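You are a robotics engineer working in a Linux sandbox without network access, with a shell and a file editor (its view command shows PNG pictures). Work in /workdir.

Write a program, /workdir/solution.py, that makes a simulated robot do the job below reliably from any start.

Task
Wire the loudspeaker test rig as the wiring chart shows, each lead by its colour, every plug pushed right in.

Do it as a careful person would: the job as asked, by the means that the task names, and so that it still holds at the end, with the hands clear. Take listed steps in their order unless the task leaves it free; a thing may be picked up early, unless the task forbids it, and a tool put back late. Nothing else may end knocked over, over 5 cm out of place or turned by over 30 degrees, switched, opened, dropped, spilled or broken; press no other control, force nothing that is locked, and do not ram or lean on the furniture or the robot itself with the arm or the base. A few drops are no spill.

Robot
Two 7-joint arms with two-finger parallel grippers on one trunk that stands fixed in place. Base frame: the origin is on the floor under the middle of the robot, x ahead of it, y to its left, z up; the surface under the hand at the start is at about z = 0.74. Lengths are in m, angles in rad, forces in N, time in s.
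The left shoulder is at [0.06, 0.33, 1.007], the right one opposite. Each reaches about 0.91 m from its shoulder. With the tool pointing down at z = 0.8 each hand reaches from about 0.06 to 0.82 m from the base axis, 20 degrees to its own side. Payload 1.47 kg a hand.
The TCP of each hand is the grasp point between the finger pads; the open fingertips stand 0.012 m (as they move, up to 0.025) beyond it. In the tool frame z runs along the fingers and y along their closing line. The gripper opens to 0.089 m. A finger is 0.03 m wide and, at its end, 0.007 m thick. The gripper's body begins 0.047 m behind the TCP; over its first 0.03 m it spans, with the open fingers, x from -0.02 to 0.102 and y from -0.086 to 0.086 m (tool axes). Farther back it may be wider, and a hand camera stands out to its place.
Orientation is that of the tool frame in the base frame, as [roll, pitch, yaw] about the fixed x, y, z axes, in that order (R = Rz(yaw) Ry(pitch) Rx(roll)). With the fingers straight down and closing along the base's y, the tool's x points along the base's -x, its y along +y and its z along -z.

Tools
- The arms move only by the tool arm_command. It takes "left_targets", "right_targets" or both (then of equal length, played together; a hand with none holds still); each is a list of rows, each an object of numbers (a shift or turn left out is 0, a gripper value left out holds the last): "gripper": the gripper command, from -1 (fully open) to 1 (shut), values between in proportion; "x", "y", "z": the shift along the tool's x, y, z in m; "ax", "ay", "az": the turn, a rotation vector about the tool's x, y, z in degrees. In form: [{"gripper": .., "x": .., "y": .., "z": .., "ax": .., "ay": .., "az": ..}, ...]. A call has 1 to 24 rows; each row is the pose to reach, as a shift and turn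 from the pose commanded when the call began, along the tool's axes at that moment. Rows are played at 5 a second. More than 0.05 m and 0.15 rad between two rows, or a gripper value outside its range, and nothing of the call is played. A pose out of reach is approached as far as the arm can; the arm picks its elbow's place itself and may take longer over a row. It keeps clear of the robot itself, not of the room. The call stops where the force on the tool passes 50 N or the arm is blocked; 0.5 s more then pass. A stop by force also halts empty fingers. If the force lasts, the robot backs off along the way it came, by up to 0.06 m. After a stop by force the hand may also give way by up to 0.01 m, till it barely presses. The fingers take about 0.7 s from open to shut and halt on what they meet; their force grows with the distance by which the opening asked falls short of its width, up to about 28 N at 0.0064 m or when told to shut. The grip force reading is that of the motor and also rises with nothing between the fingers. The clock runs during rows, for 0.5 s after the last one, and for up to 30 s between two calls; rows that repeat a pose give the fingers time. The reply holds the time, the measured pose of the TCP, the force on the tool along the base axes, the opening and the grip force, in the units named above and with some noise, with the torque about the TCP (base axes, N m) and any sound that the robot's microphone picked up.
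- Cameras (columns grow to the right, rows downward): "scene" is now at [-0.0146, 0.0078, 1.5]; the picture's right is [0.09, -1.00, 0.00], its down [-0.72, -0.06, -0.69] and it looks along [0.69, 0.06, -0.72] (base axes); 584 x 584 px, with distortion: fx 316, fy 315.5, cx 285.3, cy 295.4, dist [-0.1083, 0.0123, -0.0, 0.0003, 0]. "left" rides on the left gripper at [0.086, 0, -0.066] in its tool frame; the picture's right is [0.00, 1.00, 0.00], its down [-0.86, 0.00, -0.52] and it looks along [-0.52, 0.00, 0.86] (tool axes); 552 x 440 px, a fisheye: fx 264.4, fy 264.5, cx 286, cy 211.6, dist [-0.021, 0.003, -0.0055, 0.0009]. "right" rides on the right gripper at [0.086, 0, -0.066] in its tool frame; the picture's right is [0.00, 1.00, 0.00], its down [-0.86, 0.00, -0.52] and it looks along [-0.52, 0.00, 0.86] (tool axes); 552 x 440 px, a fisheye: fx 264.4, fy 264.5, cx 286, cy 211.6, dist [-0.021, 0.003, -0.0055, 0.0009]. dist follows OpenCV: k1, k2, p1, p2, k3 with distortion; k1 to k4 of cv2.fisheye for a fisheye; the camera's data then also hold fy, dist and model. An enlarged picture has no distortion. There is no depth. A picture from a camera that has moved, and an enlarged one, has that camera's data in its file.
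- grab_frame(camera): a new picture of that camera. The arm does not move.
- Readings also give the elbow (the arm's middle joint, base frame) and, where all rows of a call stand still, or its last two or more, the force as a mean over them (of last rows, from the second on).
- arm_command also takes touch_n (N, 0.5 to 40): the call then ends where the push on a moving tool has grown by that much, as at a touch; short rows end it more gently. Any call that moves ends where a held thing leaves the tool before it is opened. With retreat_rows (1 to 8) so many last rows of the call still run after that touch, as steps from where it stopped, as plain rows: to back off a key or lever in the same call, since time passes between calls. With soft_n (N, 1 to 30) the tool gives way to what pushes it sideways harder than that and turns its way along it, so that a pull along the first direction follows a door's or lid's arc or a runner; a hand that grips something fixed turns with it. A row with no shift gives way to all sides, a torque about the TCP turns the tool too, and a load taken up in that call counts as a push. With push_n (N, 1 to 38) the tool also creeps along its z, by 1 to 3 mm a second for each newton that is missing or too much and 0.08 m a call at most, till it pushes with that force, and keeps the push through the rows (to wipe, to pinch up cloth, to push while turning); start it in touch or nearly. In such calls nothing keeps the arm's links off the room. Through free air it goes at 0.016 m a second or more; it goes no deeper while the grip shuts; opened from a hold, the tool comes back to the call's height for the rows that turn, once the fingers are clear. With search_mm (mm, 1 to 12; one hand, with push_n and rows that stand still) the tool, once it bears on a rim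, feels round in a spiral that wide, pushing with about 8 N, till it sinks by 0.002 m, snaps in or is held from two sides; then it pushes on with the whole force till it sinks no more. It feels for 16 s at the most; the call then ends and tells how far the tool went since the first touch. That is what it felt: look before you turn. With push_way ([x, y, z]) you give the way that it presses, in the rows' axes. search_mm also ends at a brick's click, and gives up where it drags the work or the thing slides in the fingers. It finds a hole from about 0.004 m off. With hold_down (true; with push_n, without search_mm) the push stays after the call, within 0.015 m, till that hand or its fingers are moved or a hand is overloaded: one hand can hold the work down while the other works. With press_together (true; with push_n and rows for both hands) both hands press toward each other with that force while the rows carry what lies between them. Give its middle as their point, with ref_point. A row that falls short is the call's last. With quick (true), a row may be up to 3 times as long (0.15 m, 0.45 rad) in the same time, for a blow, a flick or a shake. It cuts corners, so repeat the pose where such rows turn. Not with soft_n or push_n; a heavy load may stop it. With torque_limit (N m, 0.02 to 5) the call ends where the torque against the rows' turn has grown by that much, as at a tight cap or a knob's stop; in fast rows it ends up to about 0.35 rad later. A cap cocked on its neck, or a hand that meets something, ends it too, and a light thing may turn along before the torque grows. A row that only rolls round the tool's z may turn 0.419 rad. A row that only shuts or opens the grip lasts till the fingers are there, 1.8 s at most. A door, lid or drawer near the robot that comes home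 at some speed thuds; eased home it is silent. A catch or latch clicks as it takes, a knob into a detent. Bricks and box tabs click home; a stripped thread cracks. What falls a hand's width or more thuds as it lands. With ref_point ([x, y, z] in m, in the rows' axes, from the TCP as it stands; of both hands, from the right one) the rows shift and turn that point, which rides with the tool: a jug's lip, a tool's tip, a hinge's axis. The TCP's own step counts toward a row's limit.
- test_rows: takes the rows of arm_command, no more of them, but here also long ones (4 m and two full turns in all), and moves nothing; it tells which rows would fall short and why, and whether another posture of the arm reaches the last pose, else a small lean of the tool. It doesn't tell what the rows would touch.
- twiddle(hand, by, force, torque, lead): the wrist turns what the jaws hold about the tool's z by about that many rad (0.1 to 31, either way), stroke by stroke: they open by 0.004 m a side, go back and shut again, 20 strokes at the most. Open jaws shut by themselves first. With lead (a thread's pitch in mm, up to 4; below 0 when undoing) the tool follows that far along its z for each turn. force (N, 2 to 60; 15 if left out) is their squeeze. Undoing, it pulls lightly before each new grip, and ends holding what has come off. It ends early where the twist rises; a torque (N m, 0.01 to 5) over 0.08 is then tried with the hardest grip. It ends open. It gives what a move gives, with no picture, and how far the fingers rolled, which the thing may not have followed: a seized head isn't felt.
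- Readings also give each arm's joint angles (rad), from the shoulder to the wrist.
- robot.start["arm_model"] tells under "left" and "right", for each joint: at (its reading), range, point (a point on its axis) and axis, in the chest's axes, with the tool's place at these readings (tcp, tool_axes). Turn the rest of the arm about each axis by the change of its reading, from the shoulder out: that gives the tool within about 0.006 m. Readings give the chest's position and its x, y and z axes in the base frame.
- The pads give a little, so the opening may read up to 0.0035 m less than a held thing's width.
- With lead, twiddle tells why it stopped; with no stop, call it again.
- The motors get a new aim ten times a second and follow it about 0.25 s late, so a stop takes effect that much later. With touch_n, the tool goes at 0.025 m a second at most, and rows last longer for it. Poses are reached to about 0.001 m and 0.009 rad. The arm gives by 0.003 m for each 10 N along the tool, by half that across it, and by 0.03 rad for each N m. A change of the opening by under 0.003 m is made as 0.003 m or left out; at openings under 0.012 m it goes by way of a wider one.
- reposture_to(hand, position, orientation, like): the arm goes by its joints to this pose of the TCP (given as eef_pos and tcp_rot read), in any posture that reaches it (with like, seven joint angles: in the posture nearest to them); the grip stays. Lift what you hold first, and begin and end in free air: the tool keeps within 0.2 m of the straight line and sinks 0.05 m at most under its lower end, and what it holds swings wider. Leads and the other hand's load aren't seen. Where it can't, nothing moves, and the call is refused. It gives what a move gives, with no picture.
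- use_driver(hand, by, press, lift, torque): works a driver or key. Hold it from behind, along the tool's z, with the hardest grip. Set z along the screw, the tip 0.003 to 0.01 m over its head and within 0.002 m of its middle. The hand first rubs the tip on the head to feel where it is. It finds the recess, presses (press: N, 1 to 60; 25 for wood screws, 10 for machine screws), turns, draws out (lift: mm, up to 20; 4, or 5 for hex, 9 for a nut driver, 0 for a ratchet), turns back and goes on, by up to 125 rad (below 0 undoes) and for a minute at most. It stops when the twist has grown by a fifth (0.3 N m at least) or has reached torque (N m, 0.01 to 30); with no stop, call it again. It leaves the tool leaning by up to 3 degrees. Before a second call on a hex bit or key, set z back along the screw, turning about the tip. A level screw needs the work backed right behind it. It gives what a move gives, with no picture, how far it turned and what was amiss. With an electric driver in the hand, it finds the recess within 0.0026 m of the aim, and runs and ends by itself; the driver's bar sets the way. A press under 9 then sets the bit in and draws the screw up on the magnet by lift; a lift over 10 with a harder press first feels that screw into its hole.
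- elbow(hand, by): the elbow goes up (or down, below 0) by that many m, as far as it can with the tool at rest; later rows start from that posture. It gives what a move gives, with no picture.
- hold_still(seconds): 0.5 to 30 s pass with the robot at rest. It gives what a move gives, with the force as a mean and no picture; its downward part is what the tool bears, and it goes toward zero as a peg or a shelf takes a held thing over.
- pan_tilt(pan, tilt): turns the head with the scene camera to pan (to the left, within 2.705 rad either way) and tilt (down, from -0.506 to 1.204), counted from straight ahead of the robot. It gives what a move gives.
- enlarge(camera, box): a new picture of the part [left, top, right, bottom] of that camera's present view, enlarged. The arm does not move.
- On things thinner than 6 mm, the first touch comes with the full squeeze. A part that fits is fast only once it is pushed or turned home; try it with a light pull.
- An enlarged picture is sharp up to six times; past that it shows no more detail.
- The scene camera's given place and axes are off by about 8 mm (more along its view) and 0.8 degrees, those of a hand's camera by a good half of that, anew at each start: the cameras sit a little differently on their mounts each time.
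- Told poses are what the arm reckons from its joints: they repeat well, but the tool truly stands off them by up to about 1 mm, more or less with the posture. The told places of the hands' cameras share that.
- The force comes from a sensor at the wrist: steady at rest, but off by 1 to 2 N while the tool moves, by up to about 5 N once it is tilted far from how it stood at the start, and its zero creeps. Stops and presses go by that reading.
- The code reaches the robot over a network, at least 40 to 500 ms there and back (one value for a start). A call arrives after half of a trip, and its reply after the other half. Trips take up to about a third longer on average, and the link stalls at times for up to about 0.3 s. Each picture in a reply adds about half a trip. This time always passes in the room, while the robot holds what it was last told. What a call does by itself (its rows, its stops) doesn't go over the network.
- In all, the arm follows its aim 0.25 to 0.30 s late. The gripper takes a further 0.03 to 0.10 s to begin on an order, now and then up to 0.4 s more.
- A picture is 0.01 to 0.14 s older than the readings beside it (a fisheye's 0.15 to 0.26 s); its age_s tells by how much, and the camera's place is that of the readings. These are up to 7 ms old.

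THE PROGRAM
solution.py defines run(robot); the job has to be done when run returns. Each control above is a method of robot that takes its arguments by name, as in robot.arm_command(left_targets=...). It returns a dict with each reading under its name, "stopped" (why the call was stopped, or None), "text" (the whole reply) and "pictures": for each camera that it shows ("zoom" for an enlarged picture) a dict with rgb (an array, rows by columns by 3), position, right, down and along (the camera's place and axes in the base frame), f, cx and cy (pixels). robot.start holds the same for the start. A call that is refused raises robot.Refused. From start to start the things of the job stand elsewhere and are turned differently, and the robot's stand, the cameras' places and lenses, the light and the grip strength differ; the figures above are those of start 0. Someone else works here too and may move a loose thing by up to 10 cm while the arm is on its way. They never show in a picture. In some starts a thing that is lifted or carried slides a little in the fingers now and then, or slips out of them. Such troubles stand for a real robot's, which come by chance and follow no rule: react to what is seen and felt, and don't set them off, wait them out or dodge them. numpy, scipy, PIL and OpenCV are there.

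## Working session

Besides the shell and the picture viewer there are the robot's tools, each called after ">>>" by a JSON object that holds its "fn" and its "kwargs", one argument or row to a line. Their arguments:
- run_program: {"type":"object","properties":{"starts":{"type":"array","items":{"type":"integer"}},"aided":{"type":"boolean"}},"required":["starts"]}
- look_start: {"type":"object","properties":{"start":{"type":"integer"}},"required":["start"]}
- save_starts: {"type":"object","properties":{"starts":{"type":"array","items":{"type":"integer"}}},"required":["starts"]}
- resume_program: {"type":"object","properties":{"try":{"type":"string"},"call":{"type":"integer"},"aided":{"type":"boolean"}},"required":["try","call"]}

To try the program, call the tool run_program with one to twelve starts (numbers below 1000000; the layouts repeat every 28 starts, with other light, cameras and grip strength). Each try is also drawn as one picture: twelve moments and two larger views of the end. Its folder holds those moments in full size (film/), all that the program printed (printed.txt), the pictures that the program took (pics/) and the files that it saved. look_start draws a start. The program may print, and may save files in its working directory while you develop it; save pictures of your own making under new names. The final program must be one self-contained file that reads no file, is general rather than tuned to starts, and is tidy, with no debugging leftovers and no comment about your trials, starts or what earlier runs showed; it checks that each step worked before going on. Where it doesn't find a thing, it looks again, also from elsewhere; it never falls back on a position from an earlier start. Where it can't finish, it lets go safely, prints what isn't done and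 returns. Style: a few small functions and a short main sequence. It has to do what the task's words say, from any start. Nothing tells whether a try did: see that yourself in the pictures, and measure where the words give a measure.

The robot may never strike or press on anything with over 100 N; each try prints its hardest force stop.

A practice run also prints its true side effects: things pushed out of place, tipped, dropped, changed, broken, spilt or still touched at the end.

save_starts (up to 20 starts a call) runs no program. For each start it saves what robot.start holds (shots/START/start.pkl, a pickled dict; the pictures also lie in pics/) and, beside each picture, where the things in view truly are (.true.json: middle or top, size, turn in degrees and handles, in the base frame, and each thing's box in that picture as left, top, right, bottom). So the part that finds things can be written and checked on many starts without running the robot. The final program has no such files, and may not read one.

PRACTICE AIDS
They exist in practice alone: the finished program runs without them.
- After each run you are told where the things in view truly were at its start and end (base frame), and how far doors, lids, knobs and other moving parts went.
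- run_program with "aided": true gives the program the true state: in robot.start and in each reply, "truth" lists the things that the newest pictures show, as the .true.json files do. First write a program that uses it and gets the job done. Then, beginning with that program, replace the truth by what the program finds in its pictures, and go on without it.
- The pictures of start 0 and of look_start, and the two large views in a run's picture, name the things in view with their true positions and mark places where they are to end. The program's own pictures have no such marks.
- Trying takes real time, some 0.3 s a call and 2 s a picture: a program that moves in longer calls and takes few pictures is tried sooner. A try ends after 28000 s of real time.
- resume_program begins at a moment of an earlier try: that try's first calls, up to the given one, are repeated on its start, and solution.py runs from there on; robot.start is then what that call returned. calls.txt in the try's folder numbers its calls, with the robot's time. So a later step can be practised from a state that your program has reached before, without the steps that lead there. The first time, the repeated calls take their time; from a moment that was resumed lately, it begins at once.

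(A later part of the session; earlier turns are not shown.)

```bash
cd /workdir/dev; cat src/60_choose*
```

```text
# ---------------------------------------------------------------- choosing the next plug and its way

Job = namedtuple('Job', 'colour plug socket roll facing tow')
Way = namedtuple('Way', 'home above grasp lifted towed halfway gate seat away risen end')


def nominal_hold(kind):
    """How a plug is meant to lie in the tool frame."""
    axis, below = np.array([-np.cos(LEAN), 0, np.sin(LEAN)]), np.array([np.sin(LEAN), 0, np.cos(LEAN)])
    return Plug([FINGER_HALF, 0, FINGER_END] + 0.033 * axis - (kind.radius - 0.0008) * below, axis)


def grasp_pose(kind, plug, roll):
    tilt = np.arcsin(-plug.axis[..., 2]) - LEAN
    return pose_with(nominal_hold(kind).front, plug.front, heading_of(-plug.axis), tilt, roll)


def seat_pose(hold, socket, heading):
    """The pose at which a plug held like this is upright and right in."""
    return pose_with(hold.front, socket, heading, np.arccos(hold.axis[2]))


def wiring_way(rig, job, heading, bend):
    """From home down to a plug, with it into its socket, and home again."""
    kind = KINDS[job.colour]
    grasp = grasp_pose(kind, job.plug, job.roll)
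    seat = seat_pose(nominal_hold(kind), rig.sockets[job.socket], rig.home[3] + job.facing + heading)
    back, above = -level(seat[3]), shifted(grasp, 0.07 * UP)
    towed = shifted(above, job.tow)
    gate = shifted(seat, (kind.pin + 0.03) * UP + 0.035 * back)
    halfway = np.r_[0.43 * (towed[:3] + gate[:3]) + 0.14 * rig.home[:3] - 0.008 * UP, seat[3] + bend, 0.3, 0]
    away = shifted(seat, 0.045 * back + 0.03 * UP)
    risen = np.r_[away[:3] + 0.04 * back + 0.08 * UP, away[3], 0.6, 0]
    if job.facing:  # the hand has to cross the row of plugs
        halfway[:3], gate = seat[:3] + 0.12 * UP - 0.05 * back, shifted(seat, 0.1 * UP + 0.01 * back)
        risen[2] = rig.home[2]
    return Way(rig.home, above, grasp, above, towed, halfway, gate, seat, away, risen, rig.home)


def wiring_ways(rig, job):
    """The ways on which a job may be done, and what speaks against each."""
    choices = list(product(np.radians(np.arange(-45, 61, 15)), (-0.5, 0.3)))
    return [wiring_way(rig, job, *choice) for choice in choices], 0.3 * np.abs(choices)[:, 0]


def survey(arm, rig, u, tilt):
    """Pictures of the table and the boxes from a pose near home, to which the hand comes back."""
    if tilt:
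        pose = rig.pose(u, 0.08, 0.23, 0, tilt)
        set_out(arm, rig, [[rig.home, pose]])
        arm.move(pose)
    front, back = (-0.16, 0.16) if tilt else (0.02, 0.33)
    pictures = [arm.look(rig.at([[u, front, -0.04], [u + 0.26, back, -0.04]]), 0) for u in (-0.09, 0.12, 0.33)]
    dump('survey', pictures=pictures, origin=rig.origin, heading=rig.heading)  # DEV
    if tilt:
        arm.move(rig.home)
    return pictures


def loose_plugs(pictures, rig, colour, count, known=()):
    """Up to `count` plugs that lie behind the boxes, or else on them or before them."""
    found = list(known)
    for v, w, depth in (0.205, -0.038, 0.3), (0.008, 0.008, 0.1), (-0.095, -0.038, 0.1):
        if len(found) < count:
            for score, plug in peaks(*spot_plugs(pictures, colour, rig.at([0.245, v, w]), rig.axes, (0.68, depth)), 0.5):
                taken = [other.front for other in found] + [rig.sockets[i] for i in rig.filled]
                taken += [place for seen_as, place in rig.mistaken if seen_as == colour]
                if all(np.linalg.norm((plug.front - place)[:2]) > 0.014 for place in taken):
                    found.append(plug)
                    log('  found', colour, round(float(score), 2), (rig.local(plug.front) * 1000).round()[:2], round(np.degrees(heading_of(plug.axis) - rig.heading)))  # DEV
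    return found[:count]


class Table:
    """A map of the leads that lie behind the boxes, with one cell to the millimetre."""
    CORNER, SIZE = np.array([-90, 50]), np.array([680, 300])

    def __init__(self, pictures, rig, plugs):
        self.rig, self.plugs = rig, plugs
        spans = (np.arange(first, first + size) / 1000 for first, size in zip(self.CORNER, self.SIZE))
        grid = plane(rig.at([0, 0, 0.003 - RIG_HEIGHT]), *rig.axes.T[:2], *spans)
        self.leads, self.covered = {}, {}
        for colour, own in plugs.items():
            seen = np.uint8(np.max([sample(features(p, colour)[..., 0], project(p, grid)) for p in pictures], 0) > 0.4)
            for plug in own:
                self.draw(seen, plug, KINDS[colour].pin, -0.045, 1, 7)
            for other in plugs.keys() - {colour}:
                for plug in plugs[other]:
                    self.draw(seen, plug, KINDS[other].pin, 0, 0, 3)
            pieces = cv2.connectedComponents(seen)[1]
            ends = {self.read(pieces, plug.front - 0.014 * plug.axis) for plug in own}
            self.leads[colour], self.covered[colour] = np.isin(pieces, list(ends - {0})), len(ends) > 1
        self.room = {colour: self.room_round(colour) for colour in plugs}

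    def cell(self, points):
        return np.clip(np.rint(self.rig.local(points)[..., :2] * 1000).astype(int) - self.CORNER, 0, self.SIZE - 1)

    def read(self, image, points):
        return image[tuple(self.cell(points).T[::-1])]

    def draw(self, image, plug, first, last, value, width):
        cv2.line(image, *self.cell(plug.front + np.outer([first, last], plug.axis)).tolist(), value, width)

    def room_round(self, colour):
        """For each cell, how far the nearest other lead or the end of the free table is."""
        others = np.ones(self.SIZE[::-1])
        others[10:250, 15:610] = 0
        others += sum(lead for other, lead in self.leads.items() if other != colour)
        return cv2.distanceTransform(np.uint8(others == 0), cv2.DIST_L2, 3).clip(0, 100) / 1000


def trailed(hold, poses, places):
    """Where a lead's other plug is dragged to while the held one goes through these poses; for many ways at once."""
    for leg in zip(poses, poses[1:]):
        for pose in between(*leg, 0.03, 0.4):
            anchors = pose[:, :3] + tool_axes(pose) @ (hold.front - STIFF_END * hold.axis)
            leash = np.sqrt(np.clip(LEASH ** 2 - (anchors[:, 2:] - places[:, 2:]) ** 2, 0, None))
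            reach = (places - anchors) * [1, 1, 0]
            places = places - unit(reach) * np.clip(np.linalg.norm(reach, axis=1, keepdims=True) - leash, 0, None)
    return places


def awkwardness(arm, rig, kind, plugs, roll=0.0):
    """How hard it would be to take each of these plugs."""
    grasps = grasp_pose(kind, plugs, roll)
    near = [nearness(arm, rig, *arm.chain.reach(poses))[:, 5:].max(1) for poses in (grasps, shifted(grasps, 0.07 * UP))]
    return np.max(near, 0).clip(0, 5) + 80 * np.clip(-0.035 - rig.local(plugs.front)[:, 0], 0, None)


def best_roll(arm, rig, kind, plug, most):
    """The roll at which the hand best reaches a plug and keeps clear of things; a rolled hand takes it less deep."""
    rolls, plugs = np.linspace(-most, most, 9), Plug(*(np.tile(part, (9, 1)) for part in plug))
    return rolls[(awkwardness(arm, rig, kind, plugs, rolls) + 0.6 * np.abs(rolls) / most).argmin()]


def towings(arm, rig, job, other, table):
    """The job with the tows that best leave the lead's other plug where it can be taken, each with its cost."""
    kind, along, socket = KINDS[job.colour], unit(job.plug.axis * [1, 1, 0]), rig.sockets[job.socket]
    tows = np.array(list(product(np.arange(-0.08, 0.21, 0.04), (0, 0.04, 0.08, 0.14), (0, 0.08, 0.14, 0.2))))
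    jobs = [job._replace(tow=tow) for tow in tows @ [along, rig.axes[:, 1], UP]]
    ways = Way(*np.array([joined(rig.home, wiring_way(rig, job, 0, 0))[1:] for job in jobs]).swapaxes(0, 1))
    poses = [ways.lifted, ways.towed, ways.halfway, ways.gate, shifted(ways.seat, (kind.pin + 0.022) * UP)]
    places = trailed(nominal_hold(kind), poses, np.tile(other.front, (len(jobs), 1)))
    outward, moved = (places - socket) * [1, 1, 0], np.linalg.norm(places - other.front, axis=1, keepdims=True)
    slack = np.clip(0.25 - np.linalg.norm(outward, axis=1, keepdims=True), 0, None)
    outcomes = [places + slack * other.axis, places + 0.1 * moved * other.axis + 0.01 * unit(outward),
                places - 0.1 * moved * rig.axes[:, 1]]
    costs = 3 * np.linalg.norm(tows, axis=1) + 15 * slack[:, 0] + 3 * (outward @ other.axis < 0)
    costs += sum(awkwardness(arm, rig, kind, Plug(place, unit(outward))) for place in outcomes)
    costs += 80 * np.clip(0.025 - table.read(table.room[job.colour], places), 0, None)
    costs += 20 * (nearness(arm, rig, *arm.chain.reach(ways.towed))[:, 5:].max(1) > 1)
    NOW.setdefault('trail', {}).update({id(jobs[k].tow): (rig.local(places[k]) * 1000).round()[:2] for k in range(len(jobs))})  # DEV
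    return [(costs[k], jobs[k]) for k in np.argsort(costs)[:3]]


def finger_room(table, colour, plugs):
    """How much room the fingers have beside each of these plugs."""
    return np.min([table.read(table.room[colour], plugs.front + along * plugs.axis + aside * np.cross(UP, plugs.axis))
                   for along, aside in product((-0.008, -0.02, -0.032), (-0.013, 0.013))], 0)


def better_place(arm, rig, table, job):
    """The shift that would leave a job's plug where the fingers have room and the arm reaches it well."""
    steps = np.arange(-0.06, 0.061, 0.015)
    shifts = np.array(list(product(steps, steps, [0])))
    plugs, size = Plug(job.plug.front + shifts, np.tile(job.plug.axis, (len(shifts), 1))), np.linalg.norm(shifts, axis=1)
    costs = awkwardness(arm, rig, KINDS[job.colour], plugs) - 100 * finger_room(table, job.colour, plugs).clip(0, 0.018)
    return shifts[(costs + 10 * size + 9 * (size < 0.01)).argmin()]


def possible_jobs(arm, rig, table, colour, sockets, failed):
    """The jobs that a lead offers, with their costs: half-done leads first, then those on top and in front."""
    plugs = sorted(table.plugs[colour], key=lambda plug: rig.local(plug.front)[0])
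    rolls = [best_roll(arm, rig, KINDS[colour], plug, 0.12) for plug in plugs]
    facings = (0,) if rig.local(arm.chain.points[0])[1] > 0 else (0, np.pi)
    for (k, plug), (n, socket), facing in product(enumerate(plugs), enumerate(sockets), facings):
        job = Job(colour, plug, socket, rolls[k], facing, np.zeros(3))
        cost = 10 * len(sockets) + 30 * np.mean([rig.local(p.front)[1] for p in plugs]) + 8 * table.covered[colour]
        cost += 500 * max(0, 0.007 - finger_room(table, colour, plug)) + 5 * abs(job.roll) + 0.5 * facing
        cost += sum(3 + 2 * (other.socket == socket) for other in failed if other.colour == colour)
        if len(plugs) < 2:
            yield cost + 10 * (len(sockets) - 1), job._replace(tow=ARCH * UP)
        else:  # a lead whose ends change sides loops down over the sockets beside it
            yield from ((cost + 4 * (k != n) + more, job) for more, job in towings(arm, rig, job, plugs[1 - k], table))


def look_round(arm, rig, empty):
    """The table with a loose plug for each empty socket, looked for from further places where one is missing."""
    plugs, views = {colour: [] for colour in empty}, []
    for u, tilt in (0, 0), (0.16, 0.4), (0.34, 0.4):
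        if any(len(found) < len(empty[colour]) for colour, found in plugs.items()):
            views.append(survey(arm, rig, u, tilt))
            plugs = {colour: loose_plugs(views[-1], rig, colour, len(empty[colour]), found)
                     for colour, found in plugs.items()}
    if not any(plugs.values()):
        raise Trouble('no loose plug was found')
    return Table(views[0], rig, plugs)


def choose(arm, rig, jobs):
    """The best job for which the arm has a way; the arm takes up a posture for it."""
    log('  jobs', [(round(float(c), 1), j.colour[0], round(rig.local(j.plug.front)[0] * 1000), j.socket, round(float(j.roll), 2), 'R' * bool(j.facing)) for c, j in jobs[:12]])  # DEV
    for leeway, first in product((1, 1.5), range(0, len(jobs), 4)):
        options = [(job, way, cost + more) for cost, job in jobs[first:first + 4]
                   for way, more in zip(*wiring_ways(rig, job))]
        some, ways, costs = zip(*options)
        with suppress(Trouble):
            return some[set_out(arm, rig, ways, np.array(costs), leeway=leeway)]
    raise Hemmed('no plug lay within reach')
```

```bash
cd /workdir/dev; cat src/70_work*; cat t19.py; cat build.py; cat ed.py
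```

```text
# ---------------------------------------------------------------- wiring

def locate(arm, rig, job):
    """Look at a plug closely from two places; gives it as it truly lies."""
    colour, guess = job.colour, job.plug
    above, middle = shifted(grasp_pose(KINDS[colour], guess, job.roll), 0.07 * UP), guess.front - guess.axis * BARREL / 2
    side = level(above[3] + np.pi / 2)
    side *= np.sign(side @ (rig.home[:3] - middle))
    pictures, window = [], middle + 0.045 * np.array(list(product((-1, 1), (-1, 1), (0,))))
    for pose in shifted(above, 0.06 * side + 0.03 * UP), above:
        arm.move(pose)
        pictures.append(arm.look(window, 0))
    found = [peak for height in (0.007, 0.015, 0.024, 0.036, 0.053) for peak in peaks(
        *spot_plugs(pictures, colour, np.r_[middle[:2], rig.origin[2] - RIG_HEIGHT + height], np.eye(3), (0.06, 0.06)), 0.1)[:1]]
    found = [plug for _, plug in sorted(found, key=lambda peak: -peak[0])[:2]] + [guess]
    score, plug = max((fit_plug(pictures, colour, plug) for plug in found), key=lambda fit: fit[0])
    log('  located', round(score, 2), rig.local(plug.front) * 1000 + [0, 0, 46], 'head', round(np.degrees(heading_of(plug.axis) - rig.heading)), 'dip', round(np.degrees(np.arcsin(-plug.axis[2]))), 'moved', (plug.front - guess.front) * 1000)  # DEV
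    dump('locate', pictures=pictures, colour=colour, plug=plug, guess=guess, origin=rig.origin, heading=rig.heading)  # DEV
    if score < 0.38:
        rig.mistaken.append((colour, guess.front))
        raise Trouble(f'the {colour} plug is not where it seemed to be')
    sight = plug.front - np.mean([picture['position'] for picture in pictures], 0)
    for ground in rig.origin[2] - RIG_HEIGHT, rig.origin[2]:
        height = plug.front[2] - ground - KINDS[colour].radius
        if abs(height) < 0.0035:  # it rests there
            axis = plug.axis if abs(plug.axis[2]) > 0.1 else level(heading_of(plug.axis))
            plug = Plug(plug.front - height * sight / sight[2], axis)
    return plug


def straddle(arm, kind, grasp):
    """Lower the fingers on both sides of a plug, spreading them against what is in the way; tells if they got down."""
    gap = 2 * kind.radius + 0.009
    arm.move(shifted(grasp, 0.03 * UP), shifted(grasp, 0.012 * UP), gap=gap)
    for tries in range(3):
        if tries:
            arm.grip(gap + 0.016)
            arm.shift(0.008 * UP)
            arm.grip(gap - 0.002)
        touched = arm.feel((grasp[2] - 0.003 - arm.pose[2]) * UP, 4)
        log('  down', touched, 'high', round((arm.pose[2] - grasp[2]) * 1000, 1), arm.read('force'))  # DEV
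        if arm.pose[2] < grasp[2] + 0.0015 + 0.01 * abs(grasp[5]):
            return True
    return False


def pick(arm, job):
    """Take the job's plug by its barrel; gives how it lies in the tool frame."""
    kind, plug = KINDS[job.colour], job.plug
    if not straddle(arm, kind, grasp_pose(kind, plug, job.roll)):
        raise Hemmed(f'something lay in the way beside the {job.colour} plug')
    arm.grip(0)
    log('  gripped', arm.read('finger_gap'), arm.read('finger_force'), arm.read('force'))  # DEV
    if not holding(arm, kind):
        raise Trouble(f'the fingers did not close on the {job.colour} plug')
    return Plug((plug.front - arm.pose[:3]) @ arm.axes * [1, 0, 1], unit(plug.axis @ arm.axes * [1, 0, 1]))


def pull_clear(arm, rig, job, shift):
    """Take a plug that is hemmed in or hard to reach as well as it can be taken, and lay it down by so much aside."""
    kind, options = KINDS[job.colour], []
    for roll, along, tilt in product(np.arange(-0.3, 0.31, 0.075), (0.018, 0), (0, -0.2, 0.2)):
        plug = Plug(job.plug.front + along * job.plug.axis, unit(job.plug.axis + tilt * UP))
        grasp = shifted(grasp_pose(kind, plug, roll), 0.015 * tilt * UP)
        way = [rig.home] + [shifted(grasp, by) for by in (0.04 * UP, 0 * UP, shift + 0.02 * UP, shift + 0.06 * UP)]
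        options.append((way, 4 * abs(roll) + 3 * abs(tilt) - 20 * along))
    ways, costs = zip(*options)
    grasp = ways[set_out(arm, rig, ways, np.array(costs), leeway=1.3)][2]
    straddle(arm, kind, grasp)
    arm.grip(0)
    log('  pull clear', arm.read('finger_gap'), (shift @ rig.axes * 1000).round(), grasp[4:].round(2))  # DEV
    arm.move(shifted(arm.pose, 0.02 * UP), shifted(arm.pose, shift + 0.02 * UP), step=0.015)
    arm.feel(-0.022 * UP, 4)
    arm.grip(2 * kind.radius + 0.009)


def holding(arm, kind):
    return -0.003 < arm.read('finger_gap') - 2 * kind.radius < 0.0015


def put_back(arm, kind, way):
    """Lay the held plug down where it was taken, by the way it came."""
    if 0.003 < arm.read('finger_gap') < 0.017 and np.linalg.norm((arm.pose - way.grasp)[:3]) > 0.01:
        back = np.array([way.gate, way.halfway, way.towed, way.lifted])
        back = back[np.linalg.norm(wrap(back - arm.pose) * [1, 1, 1, 0.1, 0.1, 0.1], axis=1).argmin():]
        with suppress(Trouble):
            arm.shift(UP * max(0, back[0, 2] - arm.pose[2]), step=0.01)
            arm.move(*back, shifted(way.grasp, 0.025 * UP), step=0.03)
        arm.feel((way.grasp[2] - arm.pose[2]) * UP, 4)
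    arm.grip(2 * kind.radius + 0.009)


def aim(arm, rig, job, hold, heading):
    """Look at the held plug over its socket; gives how it is held and the socket's place."""
    kind, place = KINDS[job.colour], rig.sockets[job.socket]
    arm.move(shifted(seat_pose(hold, place, heading), (kind.pin + 0.022) * UP), step=0.02)
    picture = arm.look([arm.at(hold.front - 0.04 * hold.axis), place], 16)
    score, seen = fit_held(arm, picture, job.colour, hold)
    ring = find_socket(picture, place, 0.002, 0.0075, 0.0002)
    log('  aim', round(score, 2), (seen.front * 1000).round(1), 'lean', round(np.degrees(np.arcsin(seen.axis[2])), 1), 'moved', ((seen.front - hold.front) * 1000).round(1), 'ring', round(float(NOW['ring']), 2), None if ring is None else ((ring - place) * 1000).round(1)[:2], arm.read('finger_gap'))  # DEV
    dump('aim', pictures=[picture], colour=job.colour, hold=hold, seen=seen, tcp=arm.pose[:3], axes=arm.axes, socket=place, ring=ring)  # DEV
    if score < 0.55 or not holding(arm, kind):
        raise Trouble(f'the {job.colour} plug has slipped in the fingers')
    return seen, place if ring is None else ring


def approach(arm, kind, hold, place, heading):
    """Lead the pin to the hole along the line of sight, on which its place is least sure; gives the force at rest."""
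    tip = hold.front + (kind.pin - 0.6 * kind.pin_radius) * hold.axis
    pose = pose_with(tip, place, heading, np.arccos(hold.axis[2]))
    sight = tool_axes(pose) @ unit(tip - CAMERA_AT)
    arm.move(shifted(pose, -0.009 * sight), step=0.01)
    rest = arm.read('force')
    for along in np.arange(-0.004, 0.0061, 0.002):
        arm.nudge(place + along * sight - arm.at(tip))
        log('   sight', round(along * 1000), ((arm.at(tip) - place - along * sight) * 1000).round(1), (arm.read('force') - rest).round(1))  # DEV
        if np.linalg.norm(arm.read('force') - rest) > 1.2:
            break
    return rest


def press(arm, rest, lowest, most):
    """Push down in steps, giving way sideways, to a height or a force; gives the force that was reached."""
    for _ in range(20):
        force = arm.read('force') - rest
        if arm.pose[2] < lowest or force[2] > most:
            break
        if arm.nudge(force * [0.0005, 0.0005, 0] - np.clip((most - force[2]) / 4000, 0.003, 0.005) * UP):
            break
        NOW['snap'] |= 'snap' in str(arm.reading.get('heard'))  # DEV
        log('   press', round((arm.pose[2] - lowest) * 1000, 1), (arm.read('force') - rest).round(1), arm.reading.get('heard'))  # DEV
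    return force[2]


def let_go(arm, rest, gap):
    """Ease off the push, then open the fingers."""
    for _ in range(4):
        if np.linalg.norm(arm.read('force') - rest) > 6:
            arm.nudge(0.00042 * (arm.read('force') - rest))
    log('   eased', (arm.read('force') - rest).round(1))  # DEV
    arm.grip(gap)


def insert(arm, rig, job, hold, heading):
    """Push the held plug into its socket as far as it goes easily and let go; gives the place of its front."""
    kind = KINDS[job.colour]
    for _ in range(3):
        hold, place = aim(arm, rig, job, hold, heading)
        rest = approach(arm, kind, hold, place, heading)
        seated, touched = seat_pose(hold, place, heading)[2], arm.pose[2]
        NOW['snap'] = False  # DEV
        press(arm, rest, seated + 0.002, 11)
        proud = arm.pose[2] - seated
        log('  enter touch', round((seated + kind.pin - touched) * 1000, 1), 'depth', round((kind.pin - proud) * 1000, 1), NOW['snap'], (arm.read('force') - rest).round(1))  # DEV
        if not holding(arm, kind) or kind.pin - proud + touched - arm.pose[2] > 0.0065:
            let_go(arm, rest, 0.021)
            return place + max(proud, 0) * UP
        dump('rim', pictures=[arm.look([arm.at(hold.front - 0.04 * hold.axis), place], 16)], colour=job.colour, hold=hold, seen=hold, tcp=arm.pose[:3], axes=arm.axes, socket=place, ring=place)  # DEV
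        arm.shift(0.015 * UP, step=0.005)
    raise Trouble(f'the {job.colour} plug did not enter its socket')


def push_home(arm, rig, job, front, heading):
    """Take a standing plug by its relief and push firmly on the barrel's end; gives how proud it then stands."""
    kind = KINDS[job.colour]
    hold = nominal_hold(kind)
    hold = Plug(hold.front + (BARREL - 0.003) * hold.axis - [0, 0, 0.005], hold.axis)
    for lift in np.arange(0.003, kind.pin + 0.005, 0.006):
        arm.move(seat_pose(hold, front + lift * UP, heading), gap=0.021, step=0.015)
        rest = arm.read('force')
        arm.grip(0)
        log('   relief', round(lift * 1000), arm.read('finger_gap'), (arm.read('force') - rest).round(1))  # DEV
        if arm.read('finger_gap') < 0.0095:
            break
        arm.grip(0.021)
    seated, gap = seat_pose(hold, np.r_[front[:2], rig.origin[2]], heading)[2], arm.read('finger_gap')
    NOW['snap'] = False  # DEV
    force, proud = gap > 0.0045 and press(arm, rest, seated - 0.007, 32), arm.pose[2] - seated
    log('  shoulder', NOW['snap'], gap, round(proud * 1000, 1), (arm.read('force') - rest).round(1))  # DEV
    let_go(arm, rest, 0.021)
    return proud if force > 20 else None


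def make_fast(arm, rig, job, front, way):
    """Push a plug home until it both feels and looks right in; tells whether it does, or None if it is gone."""
    place = np.r_[front[:2], rig.origin[2]]
    for _ in range(3):
        felt = push_home(arm, rig, job, front, way.seat[3])
        arm.move(way.away, step=0.02)
        if felt is None:
            return None
        seen = standing(arm.look([place, place + 0.05 * UP], 16), job.colour, place)
        log('  truth', [round(t['centre'][2] * 1000 - (798 if KINDS[job.colour].pin < 0.02 else 790), 1) for t in NOW['truth'] or [] if t['name'].startswith(job.colour + ' plug') and np.linalg.norm((t['centre'] - front)[:2]) < 0.015])  # DEV
        if felt < 0.002 and seen < 0.0015:
            return True
        front = place + max(felt, seen) * UP
    return False


def plug_in(arm, rig, job):
    """Take the job's plug to its socket and push it home."""
    kind, job = KINDS[job.colour], job._replace(plug=locate(arm, rig, job))
    ways, costs = wiring_ways(rig, job)
    way = ways[set_out(arm, rig, [way[1:] for way in ways], costs, may_swing=False, leeway=1.7)]
    log('  way heading', round(np.degrees(way.seat[3] - rig.home[3])), 'bend', round(way.halfway[3] - way.seat[3], 1))  # DEV
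    try:
        hold = pick(arm, job)
        arm.move(way.lifted, way.towed, way.halfway, way.gate, step=0.03)
        front = insert(arm, rig, job, hold, way.seat[3])
    except Trouble as trouble:
        log('NOTE', trouble, arm.read('finger_gap'))  # DEV
        put_back(arm, kind, way)
        raise
    fast = make_fast(arm, rig, job, front, way)
    if fast is not None:
        rig.filled[job.socket] = fast
    arm.move(way.risen, way.end)
    if not fast:
        raise Trouble(f'the {job.colour} plug is not right in its socket')


def wire(arm, rig, wiring):
    """Plug in one plug after the other, until all are in or too much has gone wrong."""
    failed = []
    while len(rig.filled) < len(SOCKET_U) and len(failed) < 10:
        empty = {colour: sorted(set(pair) - set(rig.filled)) for colour, pair in wiring.items()}
        table = look_round(arm, rig, {colour: sockets for colour, sockets in empty.items() if sockets})
        jobs = [job for colour in table.plugs for job in possible_jobs(arm, rig, table, colour, empty[colour], failed)]
        jobs.sort(key=lambda job: job[0])
        job = jobs[0][1]
        try:
            job = choose(arm, rig, jobs)
            log('>>', job.colour, (rig.local(job.plug.front) * 1000).round()[:2], 'socket', job.socket, 'REV' * bool(job.facing), 'roll%.2f' % job.roll if job.roll else '', 'tow', (job.tow @ rig.axes * 1000).round(), 'trail', NOW.get('trail', {}).get(id(job.tow)) if len(empty[job.colour]) > 1 else '')  # DEV
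            plug_in(arm, rig, job)
        except Trouble as trouble:
            log('TROUBLE', trouble)  # DEV
            failed.append(job)
            if isinstance(trouble, Hemmed):
                go_home(arm, rig)
                with suppress(Trouble):
                    pull_clear(arm, rig, job, better_place(arm, rig, table, job))
        go_home(arm, rig)


def run(robot):
    robot = Spy(robot)  # DEV
    rig = find_rig(robot)
    NOW['near'] = lambda arm: nearness(arm, rig, arm.read('joint angles')[None]).max().round(1)  # DEV
    left, right = Arm(robot, 'left'), Arm(robot, 'right')
    arm, idle = (right, left) if rig.heading < -0.4 else (left, right)
    park(idle, rig)
    go_home(arm, rig)
    calibrate(arm, rig)
    wiring = read_chart(arm, rig)
    log(wiring, 'STATE', arm.side, arm.mount_error.tolist(), arm.cast.tolist(), rig.origin.tolist(), rig.heading, rig.chart[0].tolist())  # DEV
    try:
        wire(arm, rig, wiring)
    except Trouble as trouble:
        log('TROUBLE', trouble)  # DEV
    log('END', sorted(k for k in rig.filled if rig.filled[k]))  # DEV
    for u in 0.12, 0.33:  # DEV
        with suppress(Trouble):  # DEV
            set_out(arm, rig, [[rig.home, rig.pose(u, 0.17, 0.14, 0, 0.9)]]); arm.move(rig.pose(u, 0.17, 0.14, 0, 0.9))  # DEV
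            dump('end', pictures=[arm.look(rig.at([[u - 0.15, 0, 0], [u + 0.15, 0, 0.12]]), 0)]); arm.move(rig.home)  # DEV
# offline: all layouts from the truth
from t_plan import *
import sol,sys,json,glob
V='-v' in sys.argv; NOW['near']=lambda a:0
sol.log=(lambda *a:print(*a) if 'jobs' in a[0] else None) if V else (lambda *a:None)
W={'green':[1,5],'white':[0,2],'yellow':[3,9],'purple':[4,6],'red':[8,11],'blue':[7,10]}
ORG=pickle.load(open('org.pkl','rb'))
class T2(Table):
    def __init__(s,rig,plugs):
        s.rig,s.plugs=rig,plugs; s.leads={}; s.covered={c:False for c in plugs}
        for c,P in plugs.items():
            im=np.zeros(s.SIZE[::-1],np.uint8)
            for p in P: s.draw(im,p,KINDS[c].pin,-.045,1,11)
            if len(P)==2: cv2.line(im,*s.cell(np.array([p.front-.04*p.axis for p in P])).tolist(),1,10)
            s.leads[c]=im>0
        s.room={c:s.room_round(c) for c in plugs}
def setup(n):
    P={}
    for f in glob.glob(f'../shots/{n}/pics/*.true.json'):
        d=json.load(open(f)); d=d if isinstance(d,list) else d.get('things',d)
        for t in d:
            if 'lead' in t['name']:
                e=np.unique(np.array(t['corners']),axis=0); a=unit((e[0]-e[1])*[1,1,0]); P[t['name'].split()[0]]=[Plug(e[0]+.038*a,a),Plug(e[1]-.038*a,-a)]
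    rig=Rig(ORG[n],np.radians(-45) if n in(0,18) else 0.); rig.chart=np.array([0.0,0.30,-0.046]),0.45
    f=Fake(n); arm=Arm(f,'right' if n in(0,18) else 'left'); go_home(arm,rig)
    return P,rig,arm
def after_locate(arm,rig,job):
    above=shifted(grasp_pose(KINDS[job.colour],job.plug,job.roll),0.07*UP); side=level(above[3]+np.pi/2); side*=np.sign(side@(rig.home[:3]-job.plug.front))
    arm.move(shifted(above,0.06*side+0.03*UP)); arm.move(above)
    ways,costs=wiring_ways(rig,job)
    way=ways[set_out(arm,rig,[w[1:] for w in ways],costs,may_swing=False,leeway=1.7)]
    arm.move(*way[2:]); return way
if __name__=='__main__':
  for n in eval(sys.argv[1]):
    P,rig,arm=setup(n); out=[]; t=time.time()
    while P:
        tb=T2(rig,P); jobs=sorted((j for c in P for j in possible_jobs(arm,rig,tb,c,[s for s in W[c] if s not in rig.filled],[])),key=lambda j:j[0])
        try: job=choose(arm,rig,jobs)
        except Trouble as e: out.append('NONE '+str([(c,(rig.local(p.front)*1000).round()[:2].tolist()) for c in P for p in P[c]])); break
        w=NOW['cost'][1].max(); s='%s%d'%(job.colour[0],job.socket)+'R'*bool(job.facing)+('r%.2f'%job.roll if job.roll else '')+('(%.1f)'%w if w>.7 else '')
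        try: after_locate(arm,rig,job)
        except Trouble as e: s+='!!'
        go_home(arm,rig)
        rig.filled[job.socket]=True; rest=[p for p in P[job.colour] if p is not job.plug]
        if rest:
            tr=NOW['trail'][id(job.tow)]/1000; pl=rig.at([*tr,-.04]); P[job.colour]=[Plug(pl,unit((pl-rig.sockets[job.socket])*[1,1,0]))]; s+='>%d,%d'%tuple(tr*1000)
        else: del P[job.colour]
        out.append(s)
    print(n,' '.join(out),'%.0fs'%(time.time()-t),flush=True)
import sys,glob,re
final='final' in sys.argv
parts=[open(f).read() for f in sorted(glob.glob('/workdir/dev/src/*.py'))]
s='\n\n'.join(parts)
if final:
    s=''.join(l for l in s.splitlines(True) if '# DEV' not in l)
else:
    s=s.replace('\nUP = ',open('/workdir/dev/devhead.py').read()+'\nUP = ',1)
    for a in sys.argv[1:]:
        if a.endswith('.py'): s+='\n\n'+open('/workdir/dev/'+a).read()
open('/workdir/dev/sol.py' if 'lib' in sys.argv else '/workdir/solution.py','w').write(s)
def sub(f,a,b):
    f='/workdir/dev/src/'+f; s=open(f).read(); assert s.count(a)==1,(f,a,s.count(a)); open(f,'w').write(s.replace(a,b))
def fn(f,name,new):
    """replace a top-level def"""
    import re
    f='/workdir/dev/src/'+f; s=open(f).read()
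    m=re.search(r'^(def|class) '+name+r'\b.*?(?=^\n\n(?:def|class) |\Z)',s,re.S|re.M); assert m,name
    open(f,'w').write(s[:m.start()]+new.strip('\n')+'\n'+s[m.end():])
```

```bash
cd /workdir/dev; cat t_plan.py; echo ------; cat t17.py; echo ------; cat devhead.py; echo -----; cat sum.py; ls; ls ../runs | tail -12
```

```text
import time,pickle,sys
from sol import *
import cam
R=pickle.load(open('rigs.pkl','rb'))
class Fake:
    Refused=KeyError
    def __init__(s,n): s.start=cam.start(n); s.r=dict(s.start); s.ch={h:Chain(s.start,h) for h in('left','right')}
    def setq(s,h,q):
        t,M,P,A=s.ch[h].forward(q[None]); s.r=dict(s.r,stopped=None); s.r.update({h+'_eef_pos':t[0],h+'_tcp_rot':Rotation.from_matrix(M[0]).as_euler('xyz'),h+'_joint angles':q,h+'_elbow':P[0,3]}); return s.r
    def reposture_to(s,hand,position,orientation,like): return s.setq(hand,np.array(like))
    def arm_command(s,**kw):
        h='left' if 'left_targets' in kw else 'right'; p=np.array(s.r[h+'_eef_pos']); M=Rotation.from_euler('xyz',s.r[h+'_tcp_rot']).as_matrix(); q=np.array(s.r[h+'_joint angles'])[None]
        for r in kw[h+'_targets']:
            N=M@turn(np.radians([r['ax'],r['ay'],r['az']])); x,y,z=N.T
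            q,_=s.ch[h].follow(q,np.r_[p+M@[r['x'],r['y'],r['z']],heading_of(np.cross(UP,y)),np.arctan2(x[2],-z[2]),-np.arcsin(y[2])][None],4)
        return s.setq(h,q[0])
def rig_of(n): return Rig(R[n][0],np.radians(-45) if n in(0,18) else 0.)
if __name__=='__main__':
  import sol
  if len(sys.argv)>2: sol.log=lambda *a:None
  for n in eval(sys.argv[1]):
    f=Fake(n); rig=rig_of(n); L,Rr=Arm(f,'left'),Arm(f,'right')
    arm,idle=(Rr,L) if n in(0,18) else (L,Rr)
    try:
        park(idle,rig); go_home(arm,rig); out=[]
        for u, v, w, heading, tilt in [(0.10, 0.0, 0.09, -1.2, 0), (0.15, 0.05, 0.07, 0, 1.2),(0.32, 0.05, 0.07, 0, 1.2), (0.36, 0.0, 0.09, 1.2, 0)]:
            changes = np.array(list(product([0, -0.4, 0.4, -0.8, 0.8], [1, 0.7, 0.3], [0, -0.08, 0.08])))
            ways = [[arm.pose, rig.pose(u + du, v, w, heading + turned, tilt * share), rig.home] for turned, share, du in changes]
            k=set_out(arm, rig, ways, np.abs(changes - [0, 1, 0]) @ [3, 5, 5], may_swing=False); arm.move(ways[k][1]); out.append(changes[k].tolist())
        print(n,'ok',idle.pose.round(2),out)
    except Trouble as e: print(n,e)
------
from t_plan import *
from t4 import load,files,cast_of
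import sol,sys
NOW['near']=lambda a:0; sol.log=lambda *a:None
def why(arm,rig,job):
    ways,costs=wiring_ways(rig,job); names=Way._fields; out=[]
    for w in ways:
        W=joined(arm.pose,w); best=None
        for q in arm.chain.postures(W[1]):
            q=q[None]; worst=(0,0,0)
            for leg in range(1,len(W)-1):
                for p in between(W[leg],W[leg+1],.06,.3):
                    q,m=arm.chain.follow(q,p[None]); n=nearness(arm,rig,q,m)[0]
                    if n.max()>worst[0] and worst[0]<1.5: worst=(n.max(),names[leg],n.argmax())
            if best is None or worst[0]<best[0]: best=worst
        out.append('%d:%.1f %s/%d'%(round(np.degrees(w.seat[3]-rig.home[3])),*best))
    print(job.colour,job.socket,' | '.join(out))
if __name__=='__main__':
    d=load(files('010_start0/d*home.pkl')[0]); rig=Rig(d['origin'],d['heading']); rig.chart=np.array([0.0,0.30,-0.046]),0.45
    arm=Arm(Fake(0),'right'); go_home(arm,rig); print(rig.home_u, len(HAND_BALLS))
    rig.filled=dict.fromkeys([0,1,2,3,5,7,8,9,10,11],True)
    for f in 0,np.pi:
        why(arm,rig,Job('purple',Plug(rig.at([-.041,.267,-.04]),-rig.axes[:,0]),4,f,0,np.zeros(3)))
        why(arm,rig,Job('purple',Plug(rig.at([.371,.267,-.04]),rig.axes[:,0]),6,f,0,np.zeros(3)))
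------

import pickle, time, os
np.set_printoptions(precision=4, suppress=True, linewidth=200)
_log = open('log.txt', 'w') if __name__ != 'sol' else None
_dump = []
NOW = {}
def log(*a):
    print('[%s #%s c%.0f]' % (NOW.get('t'), NOW.get('n'), time.process_time()), *a, file=_log, flush=True)
def dump(tag, **kw):
    if _log is None: return
    def slim(v):
        if isinstance(v, dict): return {k: (cv2.imencode('.png', x)[1] if k == 'rgb' else slim(x)) for k, x in v.items() if k not in ('maps',)}
        if isinstance(v, list): return [slim(x) for x in v]
        if hasattr(v, '_asdict'): return dict(v._asdict())
        return v
    _dump.append(1)
    pickle.dump(slim(dict(kw, t=NOW.get('t'), truth=NOW.get('truth'))), open('d%03d_%s.pkl' % (len(_dump), tag), 'wb'))
class Spy:
    def __init__(s, robot): s._r = robot; NOW['n'] = 0
    def __getattr__(s, name):
        f = getattr(s._r, name)
        if name in ('start', 'Refused'): return f
        def call(**kw):
            NOW['n'] += 1
            r = f(**kw)
            NOW['t'] = r.get('time_s', NOW.get('t')); NOW['truth'] = r.get('truth')
            odd = {k: v for k, v in r.items() if v is not None and not k.startswith(('left_', 'right_', 'chest', 'head', 'time', 'text', 'truth', 'pictures', 'taken', 'left joints', 'right joints', 'hardest', 'stops so far'))}
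            odd = {k: str(v)[:90] for k, v in odd.items() if 'as was asked' not in str(v) and k != 'heard' or k == 'heard' and v != 'snap'}
            if odd and name not in ('enlarge', 'grab_frame'): log('   !', name, odd)
            return r
        return call
-----
import sys,re,glob
for f in sorted(glob.glob('/workdir/runs/'+sys.argv[1]+'/log.txt')):
    print('==',f.split('/')[-2]); line=''
    for l in open(f):
        m=re.match(r'\[(\S+) #(\d+) c\d+\]\s*(.*)',l)
        if not m: continue
        t,n,s=m.groups(); w=s.replace('[ ','[').split(); g=lambda x:re.sub(r'\s+',' ',x).replace('[ ','[').replace(' ]',']')
        if s.startswith('>>'): print(line); line=f'#{n} '+g(s[3:]).replace('.','').replace('socket ','s').replace(' tow [0 0 0]','').replace(' trail ','>').replace('-0 ','0 ').rstrip('>')
        elif s.startswith('located'): line+=' L'+w[1]+' h'+w[w.index('head')+1]+' d'+w[w.index('dip')+1]
        elif s.startswith('way heading'): line+=' H'+w[2]
        elif s.startswith('down') and float(w[3])>1: line+=' DOWN'+w[3]
        elif s.startswith('aim'): line+=' | a'+w[1]+' l'+w[w.index('lean')+1]+' r'+w[w.index('ring')+1]
        elif s.startswith('enter'): line+=' e'+w[2]+'/'+w[4]+w[5][0]
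        elif s.startswith('pushed'): line+=' P'+w[1][0]+w[2]+'/'+g(s).split()[-1].strip(']')
        elif s.startswith('standing'): line+=' S'+w[2]+'/'+w[3]
        elif s.startswith('shoulder'): line+=' SH'+w[1][0]+w[3]+'/'+g(s).split()[-1].strip(']')
        elif s.startswith('raked') or s.startswith('pull clear'): line+=' '+g(s)[:40]
        elif s.startswith('truth'): line+=' T'+s[6:].strip('[]')
        elif s.startswith('relief') and w[1]!='3': line+=' R'+w[1]
        elif s.startswith('TROUBLE') or s.startswith('END') or s.startswith('NOTE'): line+=f' #{n} '+s[:90]
        elif s.startswith('!') and 'as much as' not in s and 'snap' not in s: line+=f' #{n}'+s[13:110]
        elif s.startswith('move') and (float(w[-1])>0.8 or float(w[-3])>0.25): line+=f' #{n}(near {w[-1]} dq {w[-3]})'
    print(line)
ba0.py
base.py
build.py
cam.py
dd.py
devhead.py
e1.py
e2.py
e3.py
e4.py
e5.py
e6.py
e7.py
ed.py
kin.py
mont.py
o.py
o1.txt
o2.txt
old
org.pkl
reach.py
rigs.pkl
sol.py
src
sum.py
t1.py
t10.py
t11.py
t12.py
t13.py
t14.py
t15.py
t16.py
t17.py
t18.py
t19.py
t2.py
t3.py
t4.py
t5.py
t6.py
t7.py
t8.py
t9.py
t_chart0.py
t_job.py
t_plan.py
t_rig.py
tri.py
tt.sh
018_start4
018_start5
018_start8
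018_start9
019_start28
019_start30
019_start33
019_start37
019_start39
019_start40
019_start46
019_start50
```

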